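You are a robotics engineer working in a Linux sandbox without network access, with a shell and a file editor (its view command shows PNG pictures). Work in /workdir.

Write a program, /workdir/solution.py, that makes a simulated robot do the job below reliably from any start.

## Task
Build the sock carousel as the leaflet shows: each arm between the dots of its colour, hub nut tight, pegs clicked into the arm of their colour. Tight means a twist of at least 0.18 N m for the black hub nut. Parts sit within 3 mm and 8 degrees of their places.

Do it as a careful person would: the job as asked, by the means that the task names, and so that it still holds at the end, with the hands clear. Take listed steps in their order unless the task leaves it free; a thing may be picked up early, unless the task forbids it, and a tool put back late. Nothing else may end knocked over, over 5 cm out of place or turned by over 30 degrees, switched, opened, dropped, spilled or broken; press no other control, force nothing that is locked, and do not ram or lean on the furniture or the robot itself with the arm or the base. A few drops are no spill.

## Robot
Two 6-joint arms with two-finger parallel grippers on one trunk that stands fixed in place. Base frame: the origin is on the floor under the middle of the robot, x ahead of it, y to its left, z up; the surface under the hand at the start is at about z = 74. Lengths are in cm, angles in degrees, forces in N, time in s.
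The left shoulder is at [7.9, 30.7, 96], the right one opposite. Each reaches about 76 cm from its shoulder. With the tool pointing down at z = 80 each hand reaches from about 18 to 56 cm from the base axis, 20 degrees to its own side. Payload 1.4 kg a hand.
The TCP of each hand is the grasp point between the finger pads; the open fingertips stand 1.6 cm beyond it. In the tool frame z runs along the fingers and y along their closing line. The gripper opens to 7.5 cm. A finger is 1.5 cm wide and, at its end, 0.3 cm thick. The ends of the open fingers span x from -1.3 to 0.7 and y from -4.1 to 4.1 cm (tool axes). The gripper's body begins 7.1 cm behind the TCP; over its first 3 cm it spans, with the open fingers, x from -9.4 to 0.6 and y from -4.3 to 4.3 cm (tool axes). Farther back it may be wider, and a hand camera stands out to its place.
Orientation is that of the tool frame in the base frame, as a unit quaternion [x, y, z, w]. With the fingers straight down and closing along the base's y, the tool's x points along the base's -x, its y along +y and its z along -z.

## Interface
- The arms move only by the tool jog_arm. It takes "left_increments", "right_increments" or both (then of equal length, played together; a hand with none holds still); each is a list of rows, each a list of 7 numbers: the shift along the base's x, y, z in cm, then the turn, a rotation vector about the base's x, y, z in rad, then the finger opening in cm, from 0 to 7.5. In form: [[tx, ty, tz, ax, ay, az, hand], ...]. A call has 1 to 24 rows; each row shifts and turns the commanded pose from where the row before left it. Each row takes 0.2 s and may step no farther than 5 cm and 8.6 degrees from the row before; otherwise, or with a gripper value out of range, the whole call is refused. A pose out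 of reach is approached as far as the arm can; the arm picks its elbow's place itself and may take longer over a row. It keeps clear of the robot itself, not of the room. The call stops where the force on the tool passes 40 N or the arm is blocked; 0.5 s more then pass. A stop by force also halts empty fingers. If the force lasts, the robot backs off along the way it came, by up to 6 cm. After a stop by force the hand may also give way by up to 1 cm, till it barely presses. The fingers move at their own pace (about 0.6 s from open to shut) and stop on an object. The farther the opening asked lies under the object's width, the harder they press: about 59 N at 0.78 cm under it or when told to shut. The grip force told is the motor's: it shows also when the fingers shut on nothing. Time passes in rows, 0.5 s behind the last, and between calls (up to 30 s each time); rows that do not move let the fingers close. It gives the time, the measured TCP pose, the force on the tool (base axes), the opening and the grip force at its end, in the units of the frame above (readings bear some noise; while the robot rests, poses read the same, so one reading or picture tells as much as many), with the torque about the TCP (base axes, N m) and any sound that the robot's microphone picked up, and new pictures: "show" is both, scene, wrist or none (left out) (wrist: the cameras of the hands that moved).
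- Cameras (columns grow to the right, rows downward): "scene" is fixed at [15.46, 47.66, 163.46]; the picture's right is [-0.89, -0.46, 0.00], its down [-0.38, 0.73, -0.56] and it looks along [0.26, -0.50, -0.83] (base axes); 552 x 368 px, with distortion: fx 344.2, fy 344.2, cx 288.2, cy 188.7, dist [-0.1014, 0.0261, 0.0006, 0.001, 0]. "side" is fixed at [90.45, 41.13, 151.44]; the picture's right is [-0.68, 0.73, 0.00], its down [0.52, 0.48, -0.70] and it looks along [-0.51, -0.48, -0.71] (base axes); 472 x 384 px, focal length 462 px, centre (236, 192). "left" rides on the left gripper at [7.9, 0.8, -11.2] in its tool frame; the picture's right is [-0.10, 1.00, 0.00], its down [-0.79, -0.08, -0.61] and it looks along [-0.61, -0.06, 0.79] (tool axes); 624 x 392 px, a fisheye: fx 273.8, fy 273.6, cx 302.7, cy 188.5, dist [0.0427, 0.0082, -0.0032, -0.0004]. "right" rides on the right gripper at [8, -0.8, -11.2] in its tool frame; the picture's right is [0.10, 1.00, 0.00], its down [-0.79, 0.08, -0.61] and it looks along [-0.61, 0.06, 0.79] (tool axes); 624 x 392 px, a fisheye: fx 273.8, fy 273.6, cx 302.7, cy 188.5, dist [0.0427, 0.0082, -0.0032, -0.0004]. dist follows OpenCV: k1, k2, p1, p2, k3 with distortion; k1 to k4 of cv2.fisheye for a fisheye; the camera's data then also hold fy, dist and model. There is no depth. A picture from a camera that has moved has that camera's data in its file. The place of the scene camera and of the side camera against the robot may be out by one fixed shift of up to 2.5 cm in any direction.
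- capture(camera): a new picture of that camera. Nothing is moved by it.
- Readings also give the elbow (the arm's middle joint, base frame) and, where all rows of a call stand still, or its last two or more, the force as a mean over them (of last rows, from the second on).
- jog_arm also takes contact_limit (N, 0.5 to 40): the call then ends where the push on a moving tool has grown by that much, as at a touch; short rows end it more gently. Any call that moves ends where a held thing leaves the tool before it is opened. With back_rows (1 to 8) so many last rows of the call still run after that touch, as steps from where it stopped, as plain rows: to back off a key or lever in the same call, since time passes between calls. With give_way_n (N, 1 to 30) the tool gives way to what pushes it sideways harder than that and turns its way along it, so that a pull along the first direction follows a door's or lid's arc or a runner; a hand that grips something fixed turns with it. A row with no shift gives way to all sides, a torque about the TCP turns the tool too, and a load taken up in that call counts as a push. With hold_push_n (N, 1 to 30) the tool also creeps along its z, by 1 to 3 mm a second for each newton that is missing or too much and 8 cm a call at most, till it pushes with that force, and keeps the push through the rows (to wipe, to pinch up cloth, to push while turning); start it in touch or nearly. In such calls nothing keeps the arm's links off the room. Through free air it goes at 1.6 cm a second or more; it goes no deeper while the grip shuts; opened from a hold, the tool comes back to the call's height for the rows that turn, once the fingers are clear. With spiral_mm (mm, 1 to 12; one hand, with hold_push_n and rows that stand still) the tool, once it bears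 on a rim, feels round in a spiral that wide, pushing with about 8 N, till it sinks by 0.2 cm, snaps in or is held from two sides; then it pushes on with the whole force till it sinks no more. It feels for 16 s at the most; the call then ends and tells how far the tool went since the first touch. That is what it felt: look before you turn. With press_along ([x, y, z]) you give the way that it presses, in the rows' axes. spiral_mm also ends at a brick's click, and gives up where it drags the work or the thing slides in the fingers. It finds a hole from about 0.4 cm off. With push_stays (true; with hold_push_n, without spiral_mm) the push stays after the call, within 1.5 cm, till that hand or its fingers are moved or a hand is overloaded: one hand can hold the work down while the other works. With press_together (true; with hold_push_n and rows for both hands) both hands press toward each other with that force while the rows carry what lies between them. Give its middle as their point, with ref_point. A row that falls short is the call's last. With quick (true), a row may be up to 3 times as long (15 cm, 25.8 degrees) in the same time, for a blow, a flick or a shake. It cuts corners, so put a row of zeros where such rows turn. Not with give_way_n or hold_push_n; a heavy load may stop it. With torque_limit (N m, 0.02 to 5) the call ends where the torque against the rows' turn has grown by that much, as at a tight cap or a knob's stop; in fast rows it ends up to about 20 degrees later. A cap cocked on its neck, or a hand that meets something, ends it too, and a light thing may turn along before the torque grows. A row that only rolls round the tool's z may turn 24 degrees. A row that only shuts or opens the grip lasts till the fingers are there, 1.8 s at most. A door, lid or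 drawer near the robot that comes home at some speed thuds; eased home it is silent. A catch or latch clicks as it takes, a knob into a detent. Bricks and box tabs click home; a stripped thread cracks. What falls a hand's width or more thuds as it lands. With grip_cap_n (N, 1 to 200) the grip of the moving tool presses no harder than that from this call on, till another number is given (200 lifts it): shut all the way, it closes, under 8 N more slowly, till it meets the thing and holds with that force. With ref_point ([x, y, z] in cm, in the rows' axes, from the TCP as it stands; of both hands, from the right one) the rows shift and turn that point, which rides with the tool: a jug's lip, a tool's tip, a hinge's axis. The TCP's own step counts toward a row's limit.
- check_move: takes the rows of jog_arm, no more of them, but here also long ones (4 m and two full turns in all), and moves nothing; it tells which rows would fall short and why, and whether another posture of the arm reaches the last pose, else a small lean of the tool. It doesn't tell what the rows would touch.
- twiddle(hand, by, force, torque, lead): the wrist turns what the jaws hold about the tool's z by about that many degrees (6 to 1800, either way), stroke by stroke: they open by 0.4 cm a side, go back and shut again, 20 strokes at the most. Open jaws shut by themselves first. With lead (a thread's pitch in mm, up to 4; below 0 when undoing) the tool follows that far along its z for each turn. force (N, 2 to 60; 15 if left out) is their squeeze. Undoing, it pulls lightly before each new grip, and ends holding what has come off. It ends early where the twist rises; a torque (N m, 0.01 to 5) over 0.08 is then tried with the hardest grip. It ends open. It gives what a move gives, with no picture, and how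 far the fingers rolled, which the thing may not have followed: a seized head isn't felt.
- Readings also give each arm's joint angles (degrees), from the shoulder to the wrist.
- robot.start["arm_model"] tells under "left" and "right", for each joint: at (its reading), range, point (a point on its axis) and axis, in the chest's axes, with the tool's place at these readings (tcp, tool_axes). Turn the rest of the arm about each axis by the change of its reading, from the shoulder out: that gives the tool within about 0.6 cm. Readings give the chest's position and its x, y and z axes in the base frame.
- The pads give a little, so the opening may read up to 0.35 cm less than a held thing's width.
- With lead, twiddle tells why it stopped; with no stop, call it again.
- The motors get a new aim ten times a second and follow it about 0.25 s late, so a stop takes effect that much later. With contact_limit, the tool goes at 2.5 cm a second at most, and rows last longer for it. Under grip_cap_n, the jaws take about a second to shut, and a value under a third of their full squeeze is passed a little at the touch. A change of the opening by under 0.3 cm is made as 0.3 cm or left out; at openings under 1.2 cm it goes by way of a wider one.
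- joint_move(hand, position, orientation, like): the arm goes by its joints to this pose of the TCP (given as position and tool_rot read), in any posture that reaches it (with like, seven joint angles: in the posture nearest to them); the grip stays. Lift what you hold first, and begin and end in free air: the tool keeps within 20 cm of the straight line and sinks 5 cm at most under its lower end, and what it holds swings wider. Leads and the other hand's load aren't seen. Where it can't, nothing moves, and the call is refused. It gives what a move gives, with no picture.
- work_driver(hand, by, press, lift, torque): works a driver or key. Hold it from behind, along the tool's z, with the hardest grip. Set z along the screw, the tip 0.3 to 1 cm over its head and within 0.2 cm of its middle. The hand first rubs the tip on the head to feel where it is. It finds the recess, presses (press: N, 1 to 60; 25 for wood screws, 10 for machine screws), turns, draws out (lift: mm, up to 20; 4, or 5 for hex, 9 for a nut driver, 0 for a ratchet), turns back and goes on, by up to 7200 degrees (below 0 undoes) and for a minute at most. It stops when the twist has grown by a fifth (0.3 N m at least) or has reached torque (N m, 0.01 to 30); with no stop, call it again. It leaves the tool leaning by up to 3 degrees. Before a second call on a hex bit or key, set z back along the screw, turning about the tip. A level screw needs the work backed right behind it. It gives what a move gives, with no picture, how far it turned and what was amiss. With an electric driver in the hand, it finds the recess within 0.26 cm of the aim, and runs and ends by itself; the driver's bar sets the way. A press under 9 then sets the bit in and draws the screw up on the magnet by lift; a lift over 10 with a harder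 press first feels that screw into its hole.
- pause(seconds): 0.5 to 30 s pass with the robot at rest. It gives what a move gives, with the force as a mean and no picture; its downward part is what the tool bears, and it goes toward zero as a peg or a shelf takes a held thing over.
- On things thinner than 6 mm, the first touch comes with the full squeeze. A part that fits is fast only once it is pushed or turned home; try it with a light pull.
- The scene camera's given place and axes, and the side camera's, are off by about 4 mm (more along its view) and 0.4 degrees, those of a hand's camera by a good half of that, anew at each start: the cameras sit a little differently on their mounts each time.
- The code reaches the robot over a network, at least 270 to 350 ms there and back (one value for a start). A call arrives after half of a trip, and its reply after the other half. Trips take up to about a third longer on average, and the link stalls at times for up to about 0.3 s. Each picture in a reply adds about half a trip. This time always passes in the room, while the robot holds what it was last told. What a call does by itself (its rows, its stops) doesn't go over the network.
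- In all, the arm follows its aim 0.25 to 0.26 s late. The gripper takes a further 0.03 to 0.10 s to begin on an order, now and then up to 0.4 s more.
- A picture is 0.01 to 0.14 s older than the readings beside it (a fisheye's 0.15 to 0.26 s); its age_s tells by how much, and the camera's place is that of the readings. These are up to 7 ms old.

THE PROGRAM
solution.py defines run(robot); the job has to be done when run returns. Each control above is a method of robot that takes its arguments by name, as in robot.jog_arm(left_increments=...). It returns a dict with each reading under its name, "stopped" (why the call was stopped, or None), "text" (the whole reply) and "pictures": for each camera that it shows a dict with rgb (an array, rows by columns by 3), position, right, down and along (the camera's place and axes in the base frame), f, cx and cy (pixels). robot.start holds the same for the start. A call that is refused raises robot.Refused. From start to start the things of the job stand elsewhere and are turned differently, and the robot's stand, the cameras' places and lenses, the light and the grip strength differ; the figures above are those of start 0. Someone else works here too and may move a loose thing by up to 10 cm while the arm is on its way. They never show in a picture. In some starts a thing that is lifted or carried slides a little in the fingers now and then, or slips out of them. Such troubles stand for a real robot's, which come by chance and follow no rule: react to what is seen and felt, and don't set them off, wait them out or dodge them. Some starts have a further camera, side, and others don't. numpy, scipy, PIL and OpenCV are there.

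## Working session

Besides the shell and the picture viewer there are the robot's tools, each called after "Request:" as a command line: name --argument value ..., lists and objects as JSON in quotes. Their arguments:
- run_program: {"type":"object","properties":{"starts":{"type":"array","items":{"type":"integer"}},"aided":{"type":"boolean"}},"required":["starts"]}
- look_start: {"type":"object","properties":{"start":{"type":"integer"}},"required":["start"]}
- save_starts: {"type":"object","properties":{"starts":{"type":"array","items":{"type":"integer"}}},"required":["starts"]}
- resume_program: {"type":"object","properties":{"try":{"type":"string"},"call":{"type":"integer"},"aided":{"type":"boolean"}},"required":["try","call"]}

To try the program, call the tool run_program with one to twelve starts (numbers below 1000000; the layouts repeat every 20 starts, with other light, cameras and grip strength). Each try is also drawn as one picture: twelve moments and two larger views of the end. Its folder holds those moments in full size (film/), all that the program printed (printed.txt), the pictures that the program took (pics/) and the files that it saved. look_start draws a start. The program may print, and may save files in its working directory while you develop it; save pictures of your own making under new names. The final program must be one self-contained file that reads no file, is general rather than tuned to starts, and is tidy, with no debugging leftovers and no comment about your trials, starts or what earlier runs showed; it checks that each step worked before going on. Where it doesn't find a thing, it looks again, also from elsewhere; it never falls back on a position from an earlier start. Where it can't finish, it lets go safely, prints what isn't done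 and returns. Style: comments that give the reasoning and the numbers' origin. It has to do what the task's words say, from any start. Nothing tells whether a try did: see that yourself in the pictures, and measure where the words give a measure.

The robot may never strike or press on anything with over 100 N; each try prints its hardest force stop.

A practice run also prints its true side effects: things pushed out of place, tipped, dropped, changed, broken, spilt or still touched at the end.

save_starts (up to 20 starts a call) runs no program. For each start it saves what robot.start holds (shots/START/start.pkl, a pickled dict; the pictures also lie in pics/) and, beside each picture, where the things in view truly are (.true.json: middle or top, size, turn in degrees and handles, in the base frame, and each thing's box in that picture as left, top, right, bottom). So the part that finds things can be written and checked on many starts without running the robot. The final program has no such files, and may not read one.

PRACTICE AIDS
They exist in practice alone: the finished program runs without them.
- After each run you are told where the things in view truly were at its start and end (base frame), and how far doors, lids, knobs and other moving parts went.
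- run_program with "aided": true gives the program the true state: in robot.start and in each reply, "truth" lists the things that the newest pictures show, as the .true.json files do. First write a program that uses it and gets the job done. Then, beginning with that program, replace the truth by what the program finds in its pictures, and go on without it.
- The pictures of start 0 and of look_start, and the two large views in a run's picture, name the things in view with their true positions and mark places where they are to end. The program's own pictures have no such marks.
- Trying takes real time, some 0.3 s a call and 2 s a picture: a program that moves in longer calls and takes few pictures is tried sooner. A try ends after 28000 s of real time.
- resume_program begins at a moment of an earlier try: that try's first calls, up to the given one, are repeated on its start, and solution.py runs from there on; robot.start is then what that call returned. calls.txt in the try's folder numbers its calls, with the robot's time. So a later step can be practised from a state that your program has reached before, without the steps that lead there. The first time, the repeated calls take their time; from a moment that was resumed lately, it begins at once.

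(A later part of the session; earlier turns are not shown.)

```bash
cd /workdir/dev && cat src/p5.py src/p6.py
```

```text
# ------------------------------------------------------------------------- motion

# How far each joint trails its aim, going up and going down, from friction (measured).
LAG_UP = np.array([0.45, 1.35, 1.0, 1.9, 0.85, 0.65])
LAG_DOWN = np.array([0.45, 1.6, 1.1, 1.05, 0.85, 0.65])
STIFFNESS = np.array([80, 80, 80, 10, 10, 10])  # N m per radian (measured)
RUN_UP = 2.5  # the length of a settling stroke


def gripper_balls(opening):
    """Balls (x, y, z, radius) that fill the gripper, its camera and its wrist."""
    balls = []
    # Slices of a finger: z, thickness, front x, back x.
    for z, thick, front, back in ((1.45, 0.3, 0.6, -1.0), (0.3, 0.55, 0.6, -1.8),
                                  (-1, 0.8, 0.6, -2.7), (-2.5, 1.4, 0.6, -3.6),
                                  (-4.3, 2.2, 0.6, -4.7)):
        for x in np.linspace(front - thick / 2, back + thick / 2, 3):
            balls += [(x, side * (opening + thick) / 2, z, thick / 2) for side in (1, -1)]
    balls += itertools.product((-0.5, -3, -6, -8.3), (-3.8, -1.3, 1.3, 3.8), (-7.3, -10), [1.2])
    balls += [(8.8, y, -12.4, 2.0) for y in (-0.8, 0.8)]  # the hands mirror each other
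    balls += [(x, 0, -12.6, 1.2) for x in (2, 4, 6)] + [(-4.4, 0, z, 4.0) for z in (-14, -19)]
    return np.array(balls)


def body_balls(body):
    """Balls along the longest side of a part's boxes, in the part's own frame."""
    balls = []
    for box, half in zip(body.shape.boxes, body.shape.halves):
        radius, longest = np.sort(half)[1], np.argmax(half)
        span = half[longest] - radius
        for along in np.linspace(-span, span, 1 + math.ceil(span / 0.7)):
            balls.append((*carry(box, along * np.eye(3)[longest]), min(radius, 1.5)))
    return np.array(balls)


class Hand(Body):
    """One arm. As a body, it is the tool's true frame as far as that is known."""

    def __init__(self, robot, name):
        super().__init__(name + " hand", "dark", Shape())
        self.robot, self.name = robot, name
        self.side = 1 if name == "left" else -1
        self.root = at(*(np.round(robot.start["chest position"]) + [6, 30 * self.side, 0]))
        # The true frame is that of the read joints plus six angle errors, then shifted.
        self.errors = np.zeros(9)
        self.doubt = np.diag([2.0] + [3.0] * 5 + [1.5] * 3) ** 2
        self.snapped = False
        self.read(robot.start)
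        self.aim, self.opening = self.reading, min(self.width, 7.5)
        self.joints_seen, self.lag = self.joints, np.zeros(6)
        self.held, self.parked = None, False
        picture = robot.start["pictures"][name]
        camera = at(*picture["position"])
        axes = np.transpose([picture["right"], picture["down"], picture["along"]])
        camera[:3, :3] = Rotation.from_matrix(axes).as_matrix()
        self.mount = inverse(self.reading) @ camera

    def read(self, reply):
        self.reply = reply
        self.snapped |= "heard: snap" in reply.get("text", "")
        self.reading = at(*reply[self.name + "_position"])
        self.reading[:3, :3] = Rotation.from_quat(reply[self.name + "_tool_rot"]).as_matrix()
        self.joints = joints_for(inverse(self.root) @ self.reading)
        self.width = reply[self.name + "_grip_width"]
        self.put(self.frame_at(self.joints), WANDER)

    def frame_at(self, joints):
        return at(*self.errors[6:]) @ self.root @ tool_at(joints + self.errors[:6])

    def solve(self, frame):
        """The joint readings that put the tool at a true frame; None if there are none."""
        joints = joints_for(inverse(at(*self.errors[6:]) @ self.root) @ frame)
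        if joints is None:
            return None
        joints = joints - self.errors[:6]
        return joints if (LOWEST < joints).all() and (joints < HIGHEST).all() else None

    def reach(self, frame):
        joints = self.solve(frame)
        if joints is None:
            raise Trouble(f"the {self} cannot reach its aim")
        return joints

    def calibrate(self):
        """Explain the frame that a picture gave by the errors (a Kalman filter step).
        The errors change with posture, by about a degree across the board."""
        seen, before = self.frame(), self.errors
        moved = min(np.abs(self.joints - self.joints_seen).max(), 80)
        self.doubt += np.diag([0.15 + 0.012 * moved] * 6 + [0.03 + 0.003 * moved] * 3) ** 2
        for _ in range(4):
            effect = np.hstack([jacobian(self.joints + self.errors[:6]), np.eye(6, 3)])
            gain = self.doubt @ effect.T @ inverse(effect @ self.doubt @ effect.T + 1e-4 * np.eye(6))
            miss = gap(self.frame_at(self.joints), seen)
            self.errors = before + gain @ (miss + effect @ (self.errors - before))
        self.doubt = (np.eye(9) - gain @ effect) @ self.doubt
        self.joints_seen = self.joints
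        self.put(self.frame_at(self.joints), WANDER)

    def recentre(self, point):
        """A point seen to be gripped lies midway between the fingers. Half of what the
        camera says otherwise is put down to its mount."""
        aside = carry(inverse(self.frame()), point)[1] / 2
        self.mount = at(y=-aside) @ self.mount
        self.put(self.frame() @ at(y=aside), WANDER)
        self.calibrate()

    def picture(self):
        return View(self.robot.capture(camera=self.name)["pictures"][self.name], self)

    def aimed_joints(self):
        return joints_for(inverse(self.root) @ self.aim)

    def send(self, path):
        """Aim at these joint angles, one row each."""
        rows = []
        for joints in path:
            goal = self.root @ tool_at(joints)
            step = gap(self.aim, goal)
            count = max(1, math.ceil(np.linalg.norm(step[:3]) / 4.8),
                        math.ceil(np.linalg.norm(step[3:]) / 8.4))  # a row's limits
            shift = np.round(step[:3] / count, 2)  # the robot rounds likewise
            row = [*shift, *np.radians(step[3:] / count), self.opening]
            rows += count * [[float(number) for number in row]]
            goal[:3, 3] = self.aim[:3, 3] + count * shift
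            self.aim = goal
        for first in range(0, len(rows), 24):
            reply = self.robot.jog_arm(**{self.name + "_increments": rows[first:first + 24]})
            self.read(reply)
            if reply["stopped"]:
                self.aim, self.lag = self.reading, np.zeros(6)
                raise Trouble(f"the {self} was stopped: {reply['stopped']}")

    def follow(self, path, force=0):
        """Move through these joint angles, each aim leading by the friction's lag."""
        aims, last = [], self.joints
        for joints in path:
            step, last = joints - last, joints
            self.lag = np.where(step > 0.1, LAG_UP, np.where(step < -0.1, -LAG_DOWN, self.lag))
            aims.append(joints + self.lag + self.push_offset(force, joints))
        self.send(aims + 2 * aims[-1:])  # it takes that long to come to rest

    def relax(self):
        """Aim at where the arm is, so that it neither pushes nor springs when it lets go."""
        self.lag = np.zeros(6)
        self.send([self.joints])

    def set_opening(self, opening):
        self.opening = opening
        self.send([self.aimed_joints()] * 2)

    def let_go(self, opening):
        self.relax()
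        self.set_opening(opening)
        self.held = None

    def rise(self, height):
        path = self.climb(self.frame(), self.frame()[2, 3] + height)
        if path is None:
            raise Trouble(f"the {self} cannot rise")
        self.follow(path[1:])

    def balls(self):
        balls = gripper_balls(self.width)
        if self.held:
            part = body_balls(self.held)
            part[:, :3] = carry(self.held.local(), part[:, :3])
            balls = np.vstack([balls, part])
        return balls

    def raised(self, frame, height):
        """The joints for a frame lifted to a height. The reach shrinks with height, so
        the tool leans outward as far as it must."""
        lifted = at(z=height - frame[2, 3]) @ frame
        out = lifted[:3, 3] - self.root[:3, 3]
        axis = np.cross(out, UP) / np.linalg.norm(out[:2])
        for lean in range(0, 41, 2):
            joints = self.solve(nudged(lifted, np.r_[0, 0, 0, lean * axis]))
            if joints is not None and (joints[2] > 38 or height <= frame[2, 3]):
                return joints
        return None

    def climb(self, frame, height):
        """The path straight up from a frame to a height; None if it is out of reach."""
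        count = max(math.ceil((height - frame[2, 3]) / 1.5), 0)
        path = [self.raised(frame, z) for z in np.linspace(frame[2, 3], height, count + 1)]
        return None if any(joints is None for joints in path) else path

    def sweep(self, start, end, pace=3.5):
        """A path on which all joints turn evenly; pace is in cm a row."""
        step = gap(self.frame_at(start), self.frame_at(end))
        length = max(np.linalg.norm(step[:3]), np.linalg.norm(step[3:]) / 2)
        count = math.ceil(length / pace) + 2
        share = np.linspace(0, 1, count + 1)[1:]
        share -= 0.6 * np.sin(2 * np.pi * share) / (2 * np.pi)  # a gentle start and end
        return list(start + np.outer(share, end - start))

    def stroke(self, goal, way, bias):
        """Come down on a frame so that friction holds each joint back by a known amount:
        all first back off against their way, then creep along it."""
        line = [self.reach(at(z=z) @ goal) for z in np.linspace(RUN_UP, 0, 9)]
        lag = np.where(way > 0, LAG_UP, -LAG_DOWN)
        back = line[0] - lag - way + bias
        self.lag = lag + bias
        self.send([(self.aimed_joints() + back) / 2, back, back, line[0] + bias]
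                  + [joints + self.lag for joints in line + line[-1:]])
        return line[-1] - self.joints

    def descent(self, depth):
        """The aims that go on straight down from the present aim."""
        frame, aimed = self.frame(), self.aimed_joints()
        depths = np.linspace(0, depth, 2 + int(abs(depth) / 0.3))[1:]
        return [aimed + self.reach(at(z=-down) @ frame) - self.joints for down in depths]

    def wiggle(self):
        """Aims that rock the tool about the vertical while it circles by some millimetres.
        Friction swallows about half of both."""
        aimed, steer = self.aimed_joints(), inverse(jacobian(self.joints + self.errors[:6]))
        phases = np.linspace(0, 2 * np.pi, 17)[1:-1]
        return [aimed + steer @ [0.45 * np.sin(phase), 0.45 * np.sin(2 * phase), 0,
                                 0, 0, 2.5 * np.sin(3 * phase)] for phase in phases] + [aimed]

    def push_offset(self, force, joints):
        """By how much the aim must lie beyond the joints for a plain downward force."""
        levers = np.degrees(jacobian(joints + self.errors[:6])[2]) / 100
        return np.degrees(-force * levers / STIFFNESS)


# ------------------------------------------------------------------------ the job

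class Kind:
    """How a kind of part is handled. Heights are over the part's own origin."""

    def __init__(self, tips, top, opening, widths, marks, gripped, in_hand):
        self.tips, self.top = tips, top  # how low the fingertips go, and what they pass
        self.hover = top - tips + 0.6  # from the grasp up to where the fingers are clear
        self.opening, self.widths = opening, widths  # to come with; read when it is held
        self.marks = np.array(marks, float)  # the points that have to meet their places
        self.pivot = (tips + 0.8) * UP  # the middle of the pads
        # Its slack as the fingers shut, and from one picture to the next while it is held.
        self.gripped, self.in_hand = slack(*gripped, self.pivot), slack(*in_hand, self.pivot)

    def grasp(self, yaw, lean):
        """The tool's frame. The pads' middle is 1 beyond the TCP and 0.7 from their end."""
        low = 0.7 * math.cos(math.radians(lean)) + 0.75 * abs(math.sin(math.radians(lean)))
        return at(z=self.tips + low) @ pointing(yaw, lean) @ at(z=-1)


KINDS = {
    "arm": Kind(0.3, COLLAR_TOP, 3.4, (1.0, 1.6), [(HOLE, 0, 0), (-HOLE, 0, 0)],
                ((0.25, 0.25, 0.02), (1, 2, 2)), ((0.1, 0.1, 0.03), (0.7, 1, 1))),
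    "peg": Kind(3.9, 7.2, 3.2, (0.8, 1.4), [(0, 0, 0)],
                ((0.05, 0.25, 0.02), (1, 0.7, 0.5)), ((0.02, 0.08, 0.06), (0.7, 1, 0.3))),
    "nut": Kind(0.65, NUT_HEIGHT, 5.4, (2.8, 3.6), [(0, 0, 0)],
                ((0.25, 0.25, 0.02), (0, 0, 0)), ((0.1, 0.1, 0.03), (0, 0, 0))),
}

# Places to look from, 21 over the board: x, y towards the hand's side, yaw and lean.
LOOKOUTS = [(-10, 23, 0, 4), (-6, 27, 0, 25), (-14, 8, 0, 0), (-6, 5, -10, 20),
            (-14, 36, 15, 0), (-2, 38, 10, 20), (-18, 22, 0, -5), (0, 18, -20, 28)]


def strain(joints):
    """A cost for postures near the joints' limits, where the arm steers worst."""
    excess = [60 - joints[2], abs(joints[3]) - 65, abs(joints[4]) - 45, abs(joints[5]) - 85]
    return (np.maximum(excess, 0) ** 2).sum() / 25


class Builder:
    def __init__(self, robot):
        self.robot, self.kit = robot, Kit()
        self.hands = [Hand(robot, "right"), Hand(robot, "left")]
        self.fitted = []
        self.origin = None  # where the part in hand was taken from
        self.idling = []  # the twists read while the nut ran free

    # -- getting about

    def clearance(self, frames, balls, ignore=()):
        """The least room between balls on the tool, at any of these frames, and the scene."""
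        points = np.vstack([carry(frame, balls[:, :3]) for frame in frames])
        kit = self.kit
        bodies = [b for b in kit.known if b not in ignore and b.lineage()[-1] not in self.hands]
        room = Boxes(bodies).distance(points) if bodies else np.full(len(points), np.inf)
        if kit.board in kit.known:
            # The leaflet stands 4 cm or more beyond the board and leans away from it.
            x, _, z = carry(inverse(kit.board.frame()), points).T
            room = np.minimum(room, 18.0 + 0.2 * z - x)
        return (room - np.tile(balls[:, 3], len(frames))).min()

    def route(self, hand, start, goal, balls):
        """Up, across and down, as low as is safe: a part that slips out falls least."""
        best, floor = (-np.inf, None), max(start[2, 3], goal[2, 3])
        for height in floor + np.arange(0, 16, 1.5):
            up, down = hand.climb(start, height), hand.climb(goal, height)
            if up is None or down is None:
                continue
            across = hand.sweep(up[-1], down[-1], pace=1.2)
            room = self.clearance([hand.frame_at(joints) for joints in across], balls)
            if room > best[0]:
                across = hand.sweep(up[-1], down[-1])
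                best = room, up[1:] + up[-1:] + across + down[::-1]
            if room > 2.0:  # the arm may stray or sag by over a centimetre on its way
                break
        return best

    def travel(self, hand, goal):
        for other in self.hands:
            if other is not hand:
                self.park(other)
        room, path = self.route(hand, hand.frame(), goal, hand.balls())
        if room < 0.5:
            raise Trouble(f"no clear way for the {hand}")
        hand.parked = False
        hand.follow(path)

    def park(self, hand):
        """Out of the other hand's way, and clear of the work."""
        if hand.parked:
            return
        goal = at(25, 44 * hand.side, MAT + 21) @ pointing(25 * hand.side, 0)
        room, path = self.route(hand, hand.frame(), goal, hand.balls())
        if room < 0.5:
            raise Trouble(f"no clear way for the {hand}")
        hand.follow(path)
        hand.parked = True

    # -- looking

    def look(self, hand):
        """Take a picture, and correct the hand's frame and the model by it."""
        kit, view = self.kit, hand.picture()
        standing = [body for body in kit.known if body is not hand.held]
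        view.align(standing, kit.known)
        view.fit(kit.known, kit.known, steady=[b for b in kit.known if b.parent is hand])
        # The wheel may have been moved, so it has to fit as well as the rest does.
        on_wheel = [body for body in standing if kit.wheel in body.lineage()]
        groups = on_wheel, [body for body in standing if body not in on_wheel]
        if view.support(*standing) < 0.45 or any(
                view.count(*group) > 60 and view.support(*group) < 0.3 for group in groups):
            hand.put(hand.frame_at(hand.joints), WANDER)
            raise Lost(hand)
        kit.keep_fit(view)
        hand.calibrate()
        if hand.held and hand.held.parent is hand:
            kit.find_in_hand(view)
        return view

    def locate(self, hand):
        """Let a hand find the wheel and the board, from one place after another."""
        kit, side = self.kit, hand.side
        if not hand.held:
            hand.opening = 7.5
        for x, y, yaw, lean in ((33, 6, -10, 15), (30, 14, 0, 8), (32, -2, -25, 22),
                                (28, 2, -20, 0), (32, 20, -25, 22)):
            self.travel(hand, at(x, y * side, MAT + 24) @ pointing(yaw * side, lean))
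            view = hand.picture()
            if kit.find_base(view):
                view.fit(kit.known, kit.known)
                kit.keep_fit(view)
                hand.calibrate()
                kit.find_parts(view)
                return
        raise Trouble(f"the {hand}'s camera does not find the wheel and the board")

    def scout(self, parts, near):
        """Look over the board, first near a point, till these parts are found."""
        kit, lookouts = self.kit, []
        for hand, (x, y, yaw, lean) in itertools.product(self.hands, LOOKOUTS):
            frame = kit.board.frame() @ at(x, y * hand.side, 21)
            frame = at(*frame[:3, 3]) @ pointing(yaw * hand.side, lean)
            if hand.solve(frame) is not None:
                lookouts.append((hand, frame))
        lookouts.sort(key=lambda entry: np.linalg.norm(entry[1][:2, 3] - near[:2]))
        for hand, frame in lookouts:
            if all(part in kit.known for part in parts):
                return
            hand.opening = 7.5
            self.travel(hand, frame)
            kit.find_parts(self.look(hand))
        if any(part not in kit.known for part in parts):
            raise Trouble(f"the {parts[0]} is not to be found")

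    def survey(self):
        """Find all parts. Each hand looks at its own end of the board, from two places."""
        for hand in self.hands:
            self.locate(hand)
            for x, y, yaw, lean in LOOKOUTS[:2]:
                frame = self.kit.board.frame() @ at(x, y * hand.side, 21)
                self.travel(hand, at(*frame[:3, 3]) @ pointing(yaw * hand.side, lean))
                self.kit.find_parts(self.look(hand))

    # -- planning

    def grasps(self, part):
        """Ways to have a part in hand: (hand, the tool's frame on the part, cost)."""
        if part.parent in self.hands:
            yield part.parent, inverse(part.local()), 0
            return
        kind = KINDS[part.kind]
        yaws = range(0, 360, 30) if part.kind == "nut" else (0, 180)
        for hand, yaw, lean in itertools.product(self.hands, yaws, range(-15, 51, 5)):
            grasp = kind.grasp(yaw, lean)
            ends = [hand.solve(at(z=z) @ part.frame() @ grasp) for z in (0, kind.hover + RUN_UP)]
            if all(joints is not None for joints in ends):
                yield hand, grasp, abs(lean - 5) + max(lean - 35, 0) + max(map(strain, ends))

    def plan(self, part, goals):
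        """The cheapest (cost, hand, grasp, goal) that takes a part to one of the goals."""
        balls = gripper_balls(KINDS[part.kind].opening)
        options = []
        for (hand, grasp, cost), goal in itertools.product(self.grasps(part), goals):
            ends = [hand.solve(at(z=z) @ goal @ grasp) for z in (0, 2 + RUN_UP)]
            if all(joints is not None for joints in ends):
                twist = 0.05 * (abs(ends[0][4]) + abs(ends[0][5]))
                options.append((cost + max(map(strain, ends)) + twist, hand, grasp, goal))
        best = None
        for cost, hand, grasp, goal in sorted(options, key=lambda option: option[0]):
            if best and cost > best[0]:
                break
            sites = [goal] if hand.held else [part.frame(), goal]
            frames = [at(z=z) @ site @ grasp for site in sites for z in (0.8, 3)]
            room = self.clearance(frames, balls, [part])
            cost += 25 * max(1.1 - room, 0)
            if room > 0.25 and (not best or cost < best[0]):
                best = cost, hand, grasp, goal
        return best
```

```bash
cd /workdir/dev && cat src/p7.py; cat tail.py; cat mk.sh; cat lg.sh; cat ed.py
```

```text
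    # -- fine moves

    def settle(self, hand, goal, marks, tolerance, watch):
        """Come down on goal(), again and again, till the marks (points on the tool) lie
        over their places within the tolerance. The goal follows what the pictures show."""
        def miss():
            return np.linalg.norm((carry(goal(), marks) - carry(hand.frame(), marks))[:, :2],
                                  axis=1).max()

        self.travel(hand, at(z=RUN_UP + 1) @ goal())
        watch(self.look(hand))
        descent = hand.reach(goal()) - hand.reach(at(z=RUN_UP) @ goal())
        # The first stroke may sag by half a centimetre, so it aims that much higher.
        way, bias = np.where(descent < -0.05, -1, 1), -0.5 / RUN_UP * descent
        for count in range(12):
            # A stroke scatters by most of a millimetre, so the bias is a running mean.
            bias = bias + hand.stroke(goal(), way, bias) / min(count + 1, 2.5)
            allowed = tolerance * (1 + 0.1 * count)
            if count == 0 or miss() < allowed:
                watch(self.look(hand))
                if miss() < allowed:
                    return
        raise Trouble(f"the {hand} does not settle")

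    def straddle(self, hand, part, grasp):
        """Bring the open fingers down on either side of a part."""
        kind = KINDS[part.kind]

        def watch(view):
            if view.support(part) < 0.38 and part not in self.fitted:
                self.kit.forget(part)
                self.kit.find_parts(view)
                raise Trouble(f"the {part} is not where it was")

        def goal(height=kind.hover):
            return at(z=height) @ part.frame() @ grasp

        hand.opening = kind.opening
        self.settle(hand, goal, [(1, 0, 1), (-1, 0, 1)], 0.25, watch)
        hand.send(hand.descent(hand.frame()[2, 3] - goal(0)[2, 3]))

    def shut(self, hand, part, grasp):
        """Shut the fingers on a part. Gives its frame, now square and centred between them."""
        kind = KINDS[part.kind]
        hand.set_opening(0)
        if not kind.widths[0] < hand.width < kind.widths[1]:
            hand.let_go(kind.opening)
            raise Trouble(f"the {part} is not between the fingers")
        pivot, closing = part.frame() @ at(*kind.pivot), hand.frame()[:3, 1]
        aside = (hand.frame() - pivot)[:3, 3] @ closing
        swing = np.degrees(np.cross(pivot[:3, :3] @ grasp[:3, 1], closing))
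        return nudged(pivot, np.r_[aside * closing, swing]) @ at(*-kind.pivot)

    def pick(self, hand, part, grasp):
        kind = KINDS[part.kind]
        self.straddle(hand, part, grasp)
        centred = self.shut(hand, part, grasp)
        self.origin = part.local(), part.spread, part.parent
        # Seen while it still stands on its support, its height in the hand is known.
        part.put(centred, kind.gripped)
        hand.held = part
        try:
            view = self.look(hand)
            if view.support(part) > 0.6 and view.count(part) > 15:
                hand.recentre(carry(part.frame(), kind.pivot))
        finally:
            part.put(inverse(hand.frame()) @ part.frame(), kind.in_hand, hand)
        hand.rise(3)

    def take(self, part, base, seats):
        """Get a part into a hand that can bring it to one of the seats on a base."""
        goals = [base.frame() @ seat for seat in seats]
        plan = self.plan(part, goals)
        if not plan:
            raise Trouble(f"no way to take the {part} to its place")
        _, hand, grasp, goal = plan
        seat = inverse(base.frame()) @ goal
        if not hand.held:
            self.pick(hand, part, grasp)
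        return hand, lambda: base.frame() @ seat

    def bring(self, hand, place, hover, tolerance):
        """Carry the held part to hover over place(). Gives the height that it got."""
        part = hand.held

        def watch(view):
            if view.support(part) < 0.35:
                raise Trouble(f"the {part} is not seen in the fingers")

        def goal():
            return at(z=hover) @ place() @ inverse(part.local())

        self.settle(hand, goal, carry(part.local(), KINDS[part.kind].marks), tolerance, watch)
        return part.frame()[2, 3] - place()[2, 3]

    def release(self, hand, frame, spread, parent):
        """Leave the held part where it is expected, and rise clear of it."""
        part = hand.held
        kind = KINDS[part.kind]
        part.put(inverse(parent.frame()) @ frame if parent else frame, spread, parent)
        hand.let_go(kind.opening)
        hand.rise(kind.hover + 1.5)

    def put_back(self, hand):
        local, spread, parent = self.origin
        frame = parent.frame() @ local if parent else local
        hand.send(hand.descent(self.bring(hand, lambda: frame, 1.6, 0.15) + 0.1))
        self.release(hand, frame, spread, parent)

    # -- the steps of the leaflet

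    def fit_arm(self, arm):
        wheel, marks = self.kit.wheel, KINDS["arm"].marks
        seats = [turn(2, BEARINGS[arm.tint]) @ at((RIM_PIN + HUB_PIN) / 2, 0, RIM_TOP, yaw)
                 for yaw in (0, 180)]
        hand, place = self.take(arm, wheel, seats)

        def height():
            """Of the higher end; on the pins' tips it is 0.8 or more."""
            self.look(hand)
            return carry(inverse(place()) @ arm.frame(), marks)[:, 2].max()

        for _ in range(4):
            hand.send(hand.descent(self.bring(hand, place, PIN_TOP - RIM_TOP + 0.5, 0.08) + 0.3))
            if height() < 0.5:
                break
            hand.send(hand.wiggle())
            if height() < 0.5:
                break
            hand.rise(3)
        else:
            raise Trouble(f"the {arm} does not go onto its pins")
        arm.shape = arm_shape(arm.tint, open_holes=False)
        self.release(hand, place(), slack((0.1, 0.1, 0.3), (2, 3, 1)), wheel)
        if height() > 0.3:
            raise Trouble(f"the {arm} does not lie on its pins")
        arm.put(arm.anchor, PINNED, wheel)
        self.fitted.append(arm)

    def fit_nut(self, nut):
        """Set the nut on the stud, where it sinks to the start of its thread."""
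        wheel = self.kit.wheel
        hand, place = self.take(nut, wheel, [at(z=NUT_START, yaw=yaw) for yaw in range(0, 360, 30)])
        for _ in range(4):
            hand.send(hand.descent(self.bring(hand, place, STUD_TOP - NUT_START + 0.5, 0.12) + 0.4))
            self.look(hand)
            if nut.frame()[2, 3] - place()[2, 3] < 0.4:
                break
            hand.rise(3)
        else:
            raise Trouble("the nut does not go onto the stud")
        self.release(hand, wheel.frame() @ at(z=NUT_START), THREADED, wheel)
        self.fitted.append(nut)

    def widest_arc(self):
        """The hand, the lean and the run of yaws that turn the nut farthest in one grip.
        At a lean of 15 the wrist stands on the nut's axis, so the arm moves least."""
        arcs = []
        for hand, lean in itertools.product(self.hands, (15, 20, 25, 30)):
            def reached(yaw):
                frame = self.kit.wheel.frame() @ KINDS["nut"].grasp(yaw, lean)
                ends = [hand.solve(at(z=z) @ frame) for z in (NUT_SEAT, NUT_START + 4.5)]
                return all(joints is not None and joints[2] > 36 for joints in ends)

            arcs += [(hand, lean, list(yaws)[1:-1])
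                     for good, yaws in itertools.groupby(range(180, -181, -5), reached) if good]
        arcs = [arc for arc in arcs if len(arc[2]) > 8]
        if not arcs:
            raise Trouble("no hand can turn the nut")
        return max(arcs, key=lambda arc: len(arc[2]) - arc[1] / 2)

    def tighten(self, nut):
        kind = KINDS["nut"]
        for _ in range(30):  # six turns in all
            hand, lean, yaws = self.widest_arc()
            grasp = kind.grasp(yaws[0], lean)
            self.straddle(hand, nut, grasp)
            try:
                tight = self.wind(hand, self.shut(hand, nut, grasp), yaws[0] - yaws[-1])
            finally:
                hand.let_go(kind.opening)
            hand.rise(kind.hover + 1.5)
            if tight:
                self.look(hand)
                if nut.local()[2, 3] > NUT_SEAT + 0.25:
                    raise Trouble("the nut binds before it meets the arms")
                return
        raise Trouble("the nut does not get tight")

    def wind(self, hand, frame, angle):
        """Turn the gripped nut clockwise by an angle at most. Tells whether it got tight.

        The wheel lies loose, so the hand presses it onto the mat, where each newton
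        holds about 0.04 N m. From the seat on, the twist grows by 0.02 N m a degree.
        """
        nut, axis, start = self.kit.nut, at(*frame[:3, 3]), hand.frame()
        height, turned, twist, seated = nut.local()[2, 3], 0, 0, 0
        while turned < angle and twist < TIGHT:
            step = 4 if twist > 0.13 else 15 if height < NUT_SEAT + 0.3 else 45
            step = min(step, angle - turned)
            stops = turned + np.linspace(0, step, 1 + math.ceil(step / 7.5))[1:]
            path = [hand.reach(axis @ at(z=-PITCH * stop / 360, yaw=-stop) @ inverse(axis) @ start)
                    for stop in stops]
            hand.follow(path, force=min(22 + seated / 3, 30) if twist > 0.13 else 12)
            turned += step
            # The reading includes the joints' friction, as felt while the nut ran free.
            reading = hand.reply[hand.name + "_ft_torque"][2]
            if height > NUT_SEAT + 0.2 or not self.idling:
                self.idling.append(reading)
            twist = reading - np.median(self.idling)
            seated = seated + step if twist > 0.13 else 0
            if seated > 44:
                raise Trouble("the wheel turns with the nut")
        nut.put(at(z=max(height - PITCH * turned / 360, NUT_SEAT)), THREADED, self.kit.wheel)
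        return twist >= TIGHT

    def sockets(self, colour, inner):
        """The frames of a latched peg on its arm. It swivels, so any yaw will do."""
        arm = self.kit.arms[colour]
        outward = np.sign(arm.anchor[:3, 3] @ arm.anchor[:3, 0])
        return [at((-SOCKET if inner else SOCKET) * outward, 0, PEG_FOOT, yaw)
                for yaw in range(0, 360, 15)]

    def next_peg(self, inner):
        """The peg to fit next. The hardest goes first, while its neighbours leave room."""
        def cost(peg, inner):
            goals = self.kit.arms[peg.tint].frame() @ self.sockets(peg.tint, inner)
            plan = self.plan(peg, goals) if peg in self.kit.known else None
            return plan[0] if plan else 1000

        choices = []
        for colour in BEARINGS:
            pegs = [peg for peg in self.kit.pegs if peg.tint == colour and peg not in self.fitted]
            if inner and len(pegs) == 2:
                # Its twin has to reach the outer socket later.
                pairs = [(cost(a, True), cost(b, False), a) for a, b in (pegs, pegs[::-1])]
                choices.append(min(pairs, key=lambda pair: pair[0] + pair[1])[::2])
            elif pegs and not inner:
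                choices.append((cost(pegs[0], False), pegs[0]))
        return max(choices, key=lambda choice: choice[0] % 1000)[1]

    def fit_peg(self, peg, inner):
        arm = self.kit.arms[peg.tint]
        hand, place = self.take(peg, arm, self.sockets(peg.tint, inner))
        for _ in range(4):
            if self.press(hand, self.bring(hand, place, COLLAR_TOP - PEG_FOOT + 0.6, 0.1)):
                break
            hand.relax()
            hand.rise(3)
        else:
            raise Trouble(f"the {peg} does not click")
        self.fitted.append(peg)
        self.release(hand, place(), UPRIGHT, arm)
        self.look(hand)

    def press(self, hand, height):
        """Lower a peg into its socket and push harder till it snaps, at 5 to 25 N."""
        hand.snapped = False
        hand.send(hand.descent(height))
        self.look(hand)
        aimed, offset = hand.aimed_joints(), hand.push_offset(1, hand.joints)
        force = 0
        while not hand.snapped and force < 36:
            hand.send([aimed + offset * (force + more) for more in (1.5, 3, 4.5, 6)])
            force += 6
        if force:
            hand.send([aimed + offset * less for less in np.linspace(force, 0, 5)[1:]])
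        return hand.snapped

    # -- the whole job

    def recover(self, trouble):
        """Bring the model back in line with what the hands hold and see."""
        for hand in self.hands:
            if hand.held and hand.width < KINDS[hand.held.kind].widths[0] - 0.3:
                print(f"the {hand.held} has slipped out")
                hand.held.put(hand.held.frame(), LOOSE)
                self.kit.forget(hand.held)
                hand.held = None
        if isinstance(trouble, Lost):
            self.locate(trouble.hand)

    def attempt(self, step, part, *arguments):
        """Do a step, and try it afresh if something goes wrong."""
        trouble = None
        for count in range(6):
            try:
                if trouble:
                    self.recover(trouble)
                if part.parent in self.hands and count % 2 == 0:
                    self.put_back(part.parent)
                self.scout([part], part.frame()[:3, 3])
                if part in self.fitted and step != self.tighten:
                    return
                return step(part, *arguments)
            except Trouble as new:
                trouble = new
                print(trouble)
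        raise trouble

    def build(self):
        kit = self.kit
        self.survey()
        for colour in ("green", "purple", "orange", "blue", "yellow", "red"):
            self.attempt(self.fit_arm, kit.arms[colour])
        self.attempt(self.fit_nut, kit.nut)
        self.attempt(self.tighten, kit.nut)
        for inner in 6 * [True] + 6 * [False]:
            self.attempt(self.fit_peg, self.next_peg(inner), inner)

    def finish(self):
        """Put down what is still held, and take the hands clear."""
        for hand in self.hands:
            try:
                self.recover(None)
                if hand.held:
                    self.put_back(hand)
                self.park(hand)
            except Trouble as trouble:
                print(trouble)


def run(robot):
    builder = Builder(robot)
    try:
        builder.build()
    except Trouble as trouble:
        print("Not finished:", trouble)
    builder.finish()


# ======================= development only =======================
import pickle, base64, zlib, time, traceback, re, functools
np.set_printoptions(precision=2, suppress=True, linewidth=200)
DEV = dict(log=[], calls=0, pics=0, truth=None, t=0, texts=[])
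def _bodies(b):
    k = b.kit
    return [k.wheel, k.board, *k.racks, *k.arms.values(), *k.pegs, k.nut, *b.hands]
def snapshot(b):
    B = _bodies(b); ix = lambda x: None if x is None else B.index(x)
    skip = ('robot', 'shape', 'parent', 'held', 'reply')
    return dict(bodies=[({k: (v.copy() if hasattr(v, 'copy') else v) for k, v in x.__dict__.items() if k not in skip}, ix(x.parent), ix(getattr(x, 'held', None))) for x in B],
                known=[ix(x) for x in b.kit.known], fitted=[ix(x) for x in b.fitted],
                extra={k: (v.copy() if hasattr(v, 'copy') else v) for k, v in b.__dict__.items() if k not in ('robot', 'kit', 'hands', 'fitted') and isinstance(v, (np.ndarray, float, int, list))}, origin=b.origin and (b.origin[0], b.origin[1], ix(b.origin[2])))
def restore(b, s):
    B = _bodies(b)
    for x, (d, p, h) in zip(B, s['bodies']):
        x.__dict__.update({k: (v.copy() if hasattr(v, 'copy') else v) for k, v in d.items()}); x.parent = None if p is None else B[p]
        if x.kind == 'arm' and x.parent is B[0]: x.shape = arm_shape(x.tint, False)
        if isinstance(x, Hand): x.held = None if h is None else B[h]
    b.kit.known = [B[i] for i in s['known']]; b.fitted = [B[i] for i in s['fitted']]; b.__dict__.update(s.get('extra', {}))
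    if s.get('origin'): o = s['origin']; b.origin = o[0], o[1], None if o[2] is None else B[o[2]]
class _Spy:
    def __init__(s, r): s.r = r; s.Refused = r.Refused; s.start = r.start if len(r.start.get('pictures') or {}) > 2 else dict(r.start, pictures={h: r.capture(camera=h)['pictures'][h] for h in ('left', 'right')})
    def __getattr__(s, n):
        f = getattr(s.r, n)
        def g(**k):
            d = f(**k); DEV['calls'] += 1; DEV['t'] = d.get('time', DEV['t'])
            if d.get('truth'): DEV['truth'] = d['truth']
            x = [l for l in d['text'].split('\n') if l and not re.match(r'time:|(left|right)_(position|tool_rot|ft_force|ft_torque|grip_width|grip_force|joint angles|elbow):|chest |(right|left) joints allow|truth|(right|left)_mean force', l)]
            if x and n != 'capture': P('  TEXT', x)
            if n == 'capture':
                DEV['pics'] += 1; p = dict(d['pictures'][k['camera']]); p['rgb'] = cv2.imencode('.png', p['rgb'])[1].tobytes()
                DEV['log'].append(dict(n=DEV['pics'], call=DEV['calls'], hand=k['camera'], pic=p, state=snapshot(DEV['b']), truth=d.get('truth'), where=[f.name for f in traceback.extract_stack()[:-1] if f.name not in ('w', 'picture')][-3:]))
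            return d
        return g
def P(*a): DEV['texts'].append(f"[{DEV['calls']:4d} {DEV['t']:6.1f}] " + ' '.join(map(str, a)))
_print = print
def print(*a): P('PRINT', *a)
def hook(cls, name, before=None, after=None):
    f = getattr(cls, name, None)
    if f is None: return
    def w(s, *a, **k):
        if before: before(s, *a, **k)
        r = f(s, *a, **k)
        if after: after(r, s, *a, **k)
        return r
    setattr(cls, name, w)
def _truth(b, part):
    if part.kind == 'nut': return 'z %.2f' % (part.frame()[2, 3] - MAT)
    T = [t for t in DEV['log'][-1]['truth'] or [] if t['name'].startswith(part.tint + (' car' if part.kind == 'arm' else ' swi'))]
    if not T: return ''
    F = DEV.get('shift', np.eye(4)) @ part.frame(); c = carry(F, [0, 0, .72 if part.kind == 'arm' else 3.6])
    t = min(T, key=lambda t: np.linalg.norm(np.array(t['centre']) - c))
    return f"true {t['centre']} yaw {t['yaw']} tilt {t['tilt']} est-true {c - t['centre']} {wrapped(2 * (heading(F) - t['yaw'])) / 2:.1f}"
def _after_look(v, b, hand, *a, **k):
    w = b.kit.wheel; s = ''
    part = hand.held or DEV.get('part')
    if part: s = f"{part} {v.confirmed.get(part)}/{v.expected.get(part)} off {part.spread @ part.offset} " + _truth(b, part)
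    if part and part.kind == 'peg' and hand.held:
        f = carry(inverse(b.kit.arms[part.tint].frame()), part.frame()[:3, 3]); f[0] = abs(f[0]) - SOCKET
        if np.linalg.norm(f) < 4: s += f' foot {f - [0, 0, COLLAR_TOP]}'
    P(f"  look{DEV['pics']} {hand.name[0]} sup {v.support(*b.kit.known):.2f} corr {gap(DEV['before'], hand.frame())} wheel {w.frame()[:2, 3]} {heading(w.frame()):.1f} {v.confirmed.get(w)}/{v.expected.get(w)}", s)
def _check(b, *a, **k):
    DEV.setdefault('checks', {})[DEV['calls']] = snapshot(b); DEV['part'] = a[0] if a and isinstance(a[0], Body) else None; P('==== STEP', *map(str, a))
def _plan(b, hand, part, grasp):
    DEV['part'] = part; P('  pick', hand.name, part, 'lean %.0f' % math.degrees(math.asin(np.clip(grasp[2, 0], -1, 1)) * -1), hand.solve(part.frame() @ grasp))
def _after_survey(r, b):
    k = b.kit; P('survey', [h.errors for h in b.hands], 'missing', [str(x) for x in _bodies(b)[:-2] if x not in k.known], 'known', len(k.known), 'board', k.board.frame()[:3, 3], heading(k.board.frame()))
    T = [(t, p) for l in DEV['log'] for t in l['truth'] or [] for p in k.pegs if p in k.known and t['name'].startswith(p.tint + ' swi')]
    D = [np.array(t['centre']) - carry(p.frame(), [0, 0, 3.6]) for t, p in T]; D = [d for d in D if np.linalg.norm(d) < 8]
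    if D: 
        A = np.array([carry(p.frame(), [0, 0, 3.6]) for t, p in T]); B = np.array([t['centre'] for t, p in T]); m = np.linalg.norm(A - B, axis=1) < 8; A, B = A[m, :2] @ [1, 1j], B[m, :2] @ [1, 1j]
        r = ((B - B.mean()) * np.conj(A - A.mean())).sum(); r /= abs(r); t = B.mean() - r * A.mean(); DEV['shift'] = at(t.real, t.imag, 0, np.degrees(np.angle(r))); P('  shift', t, np.degrees(np.angle(r)), np.abs(r * A + t - B).mean())
hook(Builder, 'look', lambda b, h, *a, **k: DEV.update(before=h.frame()), _after_look)
hook(Builder, 'survey', None, _after_survey)
hook(Builder, 'pick', _plan)
for _n in ('fit_arm', 'fit_peg', 'fit_nut', 'tighten'): hook(Builder, _n, _check)
hook(Builder, 'settle', None, lambda r, b, h, goal, *a, **k: P('  settled', gap(goal(), h.frame()), 'q', h.joints, 'lag', h.lag))
hook(Hand, 'stroke', None, lambda r, h, goal, *a: P('    stroke', gap(goal, h.frame())))
hook(Hand, 'set_opening', None, lambda r, h, o: P('  width', h.width))
hook(Builder, 'route', None, lambda r, b, h, s, g, *a: P('  route room %.1f rows %d top %.1f' % (r[0], len(r[1] or []), max([h.frame_at(j)[2, 3] for j in r[1] or []] + [0]))))
hook(Hand, 'follow', None, lambda r, h, p, force=0: force and P('    wind F%.0f' % force, h.reply[h.name + '_ft_force'], h.reply[h.name + '_ft_torque'], 'yaw %.0f' % heading(h.frame() @ DOWN)))
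hook(Builder, 'press', lambda b, h, z: DEV.update(z0=h.frame(), c0=DEV['calls']), lambda r, b, h, z: P('  pressed', r, 'calls', DEV['calls'] - DEV['c0'], 'height %.2f' % z, gap(DEV['z0'], h.frame())))
hook(Kit, 'find_in_hand', lambda k, v: DEV.update(l0=v.hand.held.local(), n0=v.confirmed[v.hand.held]), lambda r, k, v: np.abs(gap(DEV['l0'], v.hand.held.local()) / [1,1,1,10,10,10]).max() > 0.1 and P('  in_hand', DEV['n0'], '->', v.confirmed[v.hand.held], v.expected[v.hand.held], gap(DEV['l0'], v.hand.held.local())))
hook(Builder, 'put_back', lambda b, h: P('  PUT BACK', h.held))
hook(Builder, 'locate', None, lambda r, b, h: P('  located', h.name, b.kit.wheel.frame()[:2, 3], heading(b.kit.wheel.frame()), 'unknown', [str(x) for x in _bodies(b)[:-2] if x not in b.kit.known]))
_init = Builder.__init__
def _new(s, r): _init(s, r); DEV['b'] = s
Builder.__init__ = _new
_run = run
def dump(): pickle.dump(dict(log=DEV['log'], checks=DEV.get('checks'), shift=DEV.get('shift'), last=snapshot(DEV['b']), calls=DEV['calls']), open('log.pkl', 'wb'))
def run(robot):
    try:
        if 'EXPERIMENT' in globals():
            b = Builder(_Spy(robot))
            if 'STATE' in globals():
                s, DEV['shift'], DEV['calls'] = pickle.loads(zlib.decompress(base64.b64decode(STATE))); restore(b, s)
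            EXPERIMENT(b)
        else: _run(_Spy(robot))
    except Exception: print(traceback.format_exc())
    finally:
        dump(); P('cpu', time.process_time(), 'pics', DEV['pics'])
        open('log.txt', 'w').write('\n'.join(DEV['texts']) + '\n')
#!/bin/bash
# mk.sh [experiment.py [run call]] : builds the development solution
cd /workdir/dev
cat src/p[1-9].py > sol.py
cat sol.py tail.py $1 > soldev.py
cp soldev.py ../solution.py
if [ -n "$2" ]; then python - "$2" "$3" >> ../solution.py <<'P'
import pickle,sys,zlib,base64
L=pickle.load(open(f'/workdir/runs/{sys.argv[1]}/log.pkl','rb')); c=int(sys.argv[2])
s=L['checks'][c] if L['checks'] and c in L['checks'] else L['last'] if c==L['calls'] else [l['state'] for l in L['log'] if l['call']==c][0]
print('STATE=',repr(base64.b64encode(zlib.compress(pickle.dumps((s,L['shift'] if L['shift'] is not None else __import__('numpy').eye(4),c)))).decode()))
P
fi
python -m py_compile ../solution.py
#!/bin/bash
# lg.sh run : compact log
grep -v "route\|stroke \[" /workdir/runs/$1/log.txt | sed 's/corr \[[^]]*\]//; s/off \[0. 0. 0. 0. 0. 0.\]//; s/ q \[.*//; s/  */ /g; s/\[ /[/g' | cut -c1-${2:-190}
def sub(f,a,b,n=1):
    f='/workdir/dev/src/'+f if '/' not in f and f!='tail.py' else f
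    s=open(f).read(); assert s.count(a)>=1,(f,a); assert n==0 or s.count(a)==1,('many',f,a); open(f,'w').write(s.replace(a,b))
def between(f,a,z,b):
    f='/workdir/dev/src/'+f if '/' not in f and f!='tail.py' else f
    s=open(f).read(); i=s.index(a); j=s.index(z,i) if z else len(s); open(f,'w').write(s[:i]+b+s[j:])
```

```bash
cd /workdir/dev && cat rp.py hv.py x3.py; ls; ls ../runs | tail -30
```

```text
"""replay helpers"""
import sys,pickle,glob,builtins; sys.path.insert(0,'/workdir/dev')
import numpy as np,cv2
from PIL import Image
import sol; from sol import *
_t=open('/workdir/dev/tail.py').read(); exec(_t[_t.index('def _bodies'):_t.index('class _Spy')])
np.set_printoptions(precision=2,suppress=True,linewidth=200)
class FR:
    start=pickle.load(open('/workdir/shots/0/start.pkl','rb'))
    def capture(s,camera): return {'pictures':{camera:s.pic}}
def load(run): return pickle.load(open(f'/workdir/runs/{run}/log.pkl','rb'))
def setup(l,b=None):
    b=b or Builder(FR()); restore(b,l['state']); p=dict(l['pic']); p['rgb']=cv2.imdecode(np.frombuffer(p['rgb'],np.uint8),1); b.robot.pic=p
    return b,[h for h in b.hands if h.name==l['hand']][0]
def draw(v,bodies,S=2,crop=None,text=''):
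    im=cv2.resize((v.light**(1/2.2)*255).astype(np.uint8),None,fx=S,fy=S,interpolation=cv2.INTER_CUBIC)
    if bodies:
        o=Outline(v,bodies,bodies)
        if len(o.points):
            off,f=v.find_edges(o,np.full(len(o.points),2))
            for p,e,k in zip(o.pixels,off,f): cv2.circle(im,tuple(np.round((p+.5)*S-.5).astype(int)),1 if S>1.2 else 0,(0,255,255) if k and abs(e)<1 else (255,0,255),-1)
    if crop: im=im[int(crop[1]*S):int(crop[3]*S),int(crop[0]*S):int(crop[2]*S)].copy()
    cv2.putText(im,text,(4,14),0,.5,(255,255,0),1); return im
def sheet(ims,cols=2,out='/tmp/a.png'):
    ims=ims+[0*ims[0]]*(-len(ims)%cols); Image.fromarray(np.vstack([np.hstack(ims[i:i+cols]) for i in range(0,len(ims),cols)])).save(out)
def show(run,ns,S=1,cols=2,crop=None,fit=True):
    L=load(run)['log']; ims=[]
    for l in L:
        if l['n'] in ns:
            b,h=setup(l)
            try: v=b.look(h) if fit else h.picture()
            except Trouble as t: print(l['n'],t); v=h.picture()
            ims.append(draw(v,b.kit.known if fit else [],S,crop,f"{l['n']} {l['where'][-2:]}"))
    sheet(ims,cols)
if __name__=='__main__':
    a=sys.argv; show(a[1],list(map(int,a[2].split(','))),float(a[3]) if len(a)>3 else 1,int(a[4]) if len(a)>4 else 2,tuple(map(int,a[5].split(','))) if len(a)>5 and a[5]!='-' else None,len(a)<=6)
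from rp import *
run=sys.argv[1]; ns=list(map(int,sys.argv[2].split(','))); S=int(sys.argv[3]) if len(sys.argv)>3 else 3
D=load(run); ims=[]
for l in D['log']:
    if l['n'] in ns:
        b,h=setup(l); peg=h.held; l0=peg.frame() if peg.parent is None else peg.local()
        v=h.picture(); o0=Outline(v,[peg],b.kit.known)
        try: v=b.look(h)
        except Trouble: pass
        c=(270,40,345,235) if h.name=='right' else (262,40,337,235)
        im=draw(v,[],S,None,'')
        o=Outline(v,[peg],b.kit.known); off,f=v.find_edges(o,np.full(len(o.points),2))
        for p in o0.pixels: cv2.circle(im,tuple(np.round((p+.5)*S-.5).astype(int)),0,(255,255,0),-1)
        for p,e,k in zip(o.pixels,off,f): cv2.circle(im,tuple(np.round((p+.5)*S-.5).astype(int)),1,(0,255,255) if k and abs(e)<1 else (255,0,255),-1)
        im=im[c[1]*S:c[3]*S,c[0]*S:c[2]*S].copy(); cv2.putText(im,str(l['n']),(4,14),0,.5,(255,255,0),1); ims.append(im)
        print(l['n'],v.confirmed[peg],v.expected[peg],gap(l0,peg.local()))
sheet(ims,min(len(ims),8))
def EXPERIMENT(b):
    for p in b.kit.pegs: p.put(p.anchor, RACKED, p.parent)
    for inner in [True] * 6:
        b.attempt(b.fit_peg, b.next_peg(inner), inner)
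    b.finish()
an4.py
ba.py
base0.py
cam.py
e1.py
e10.py
e11.py
e12.py
e2.py
e3.py
e4.py
e5.py
e6.py
e7.py
e8.py
e9.py
ed.py
hv.py
kin.py
kin0.py
lg.sh
mk.sh
mk0.sh
mont.py
pl.py
reach.py
reach2.py
rp.py
simplan.py
sol.py
soldev.py
src
t1.py
t2.py
t3.py
t4.py
t5.py
tail.py
vis0.py
x0.py
x1.py
x2.py
x3.py
z.py
z2.py
015_start2
015_start3
015_start4
015_start5
015_start7
015_start8
016_start4
016_start5
016_start9
017_start5
018_start5
019_start5
020_start5
021_start5
022_start5
023_start5
024_start5
025_start5
026_start0
026_start1
026_start13
026_start16
026_start19
026_start2
026_start3
026_start4
026_start6
026_start7
026_start8
026_start9
```

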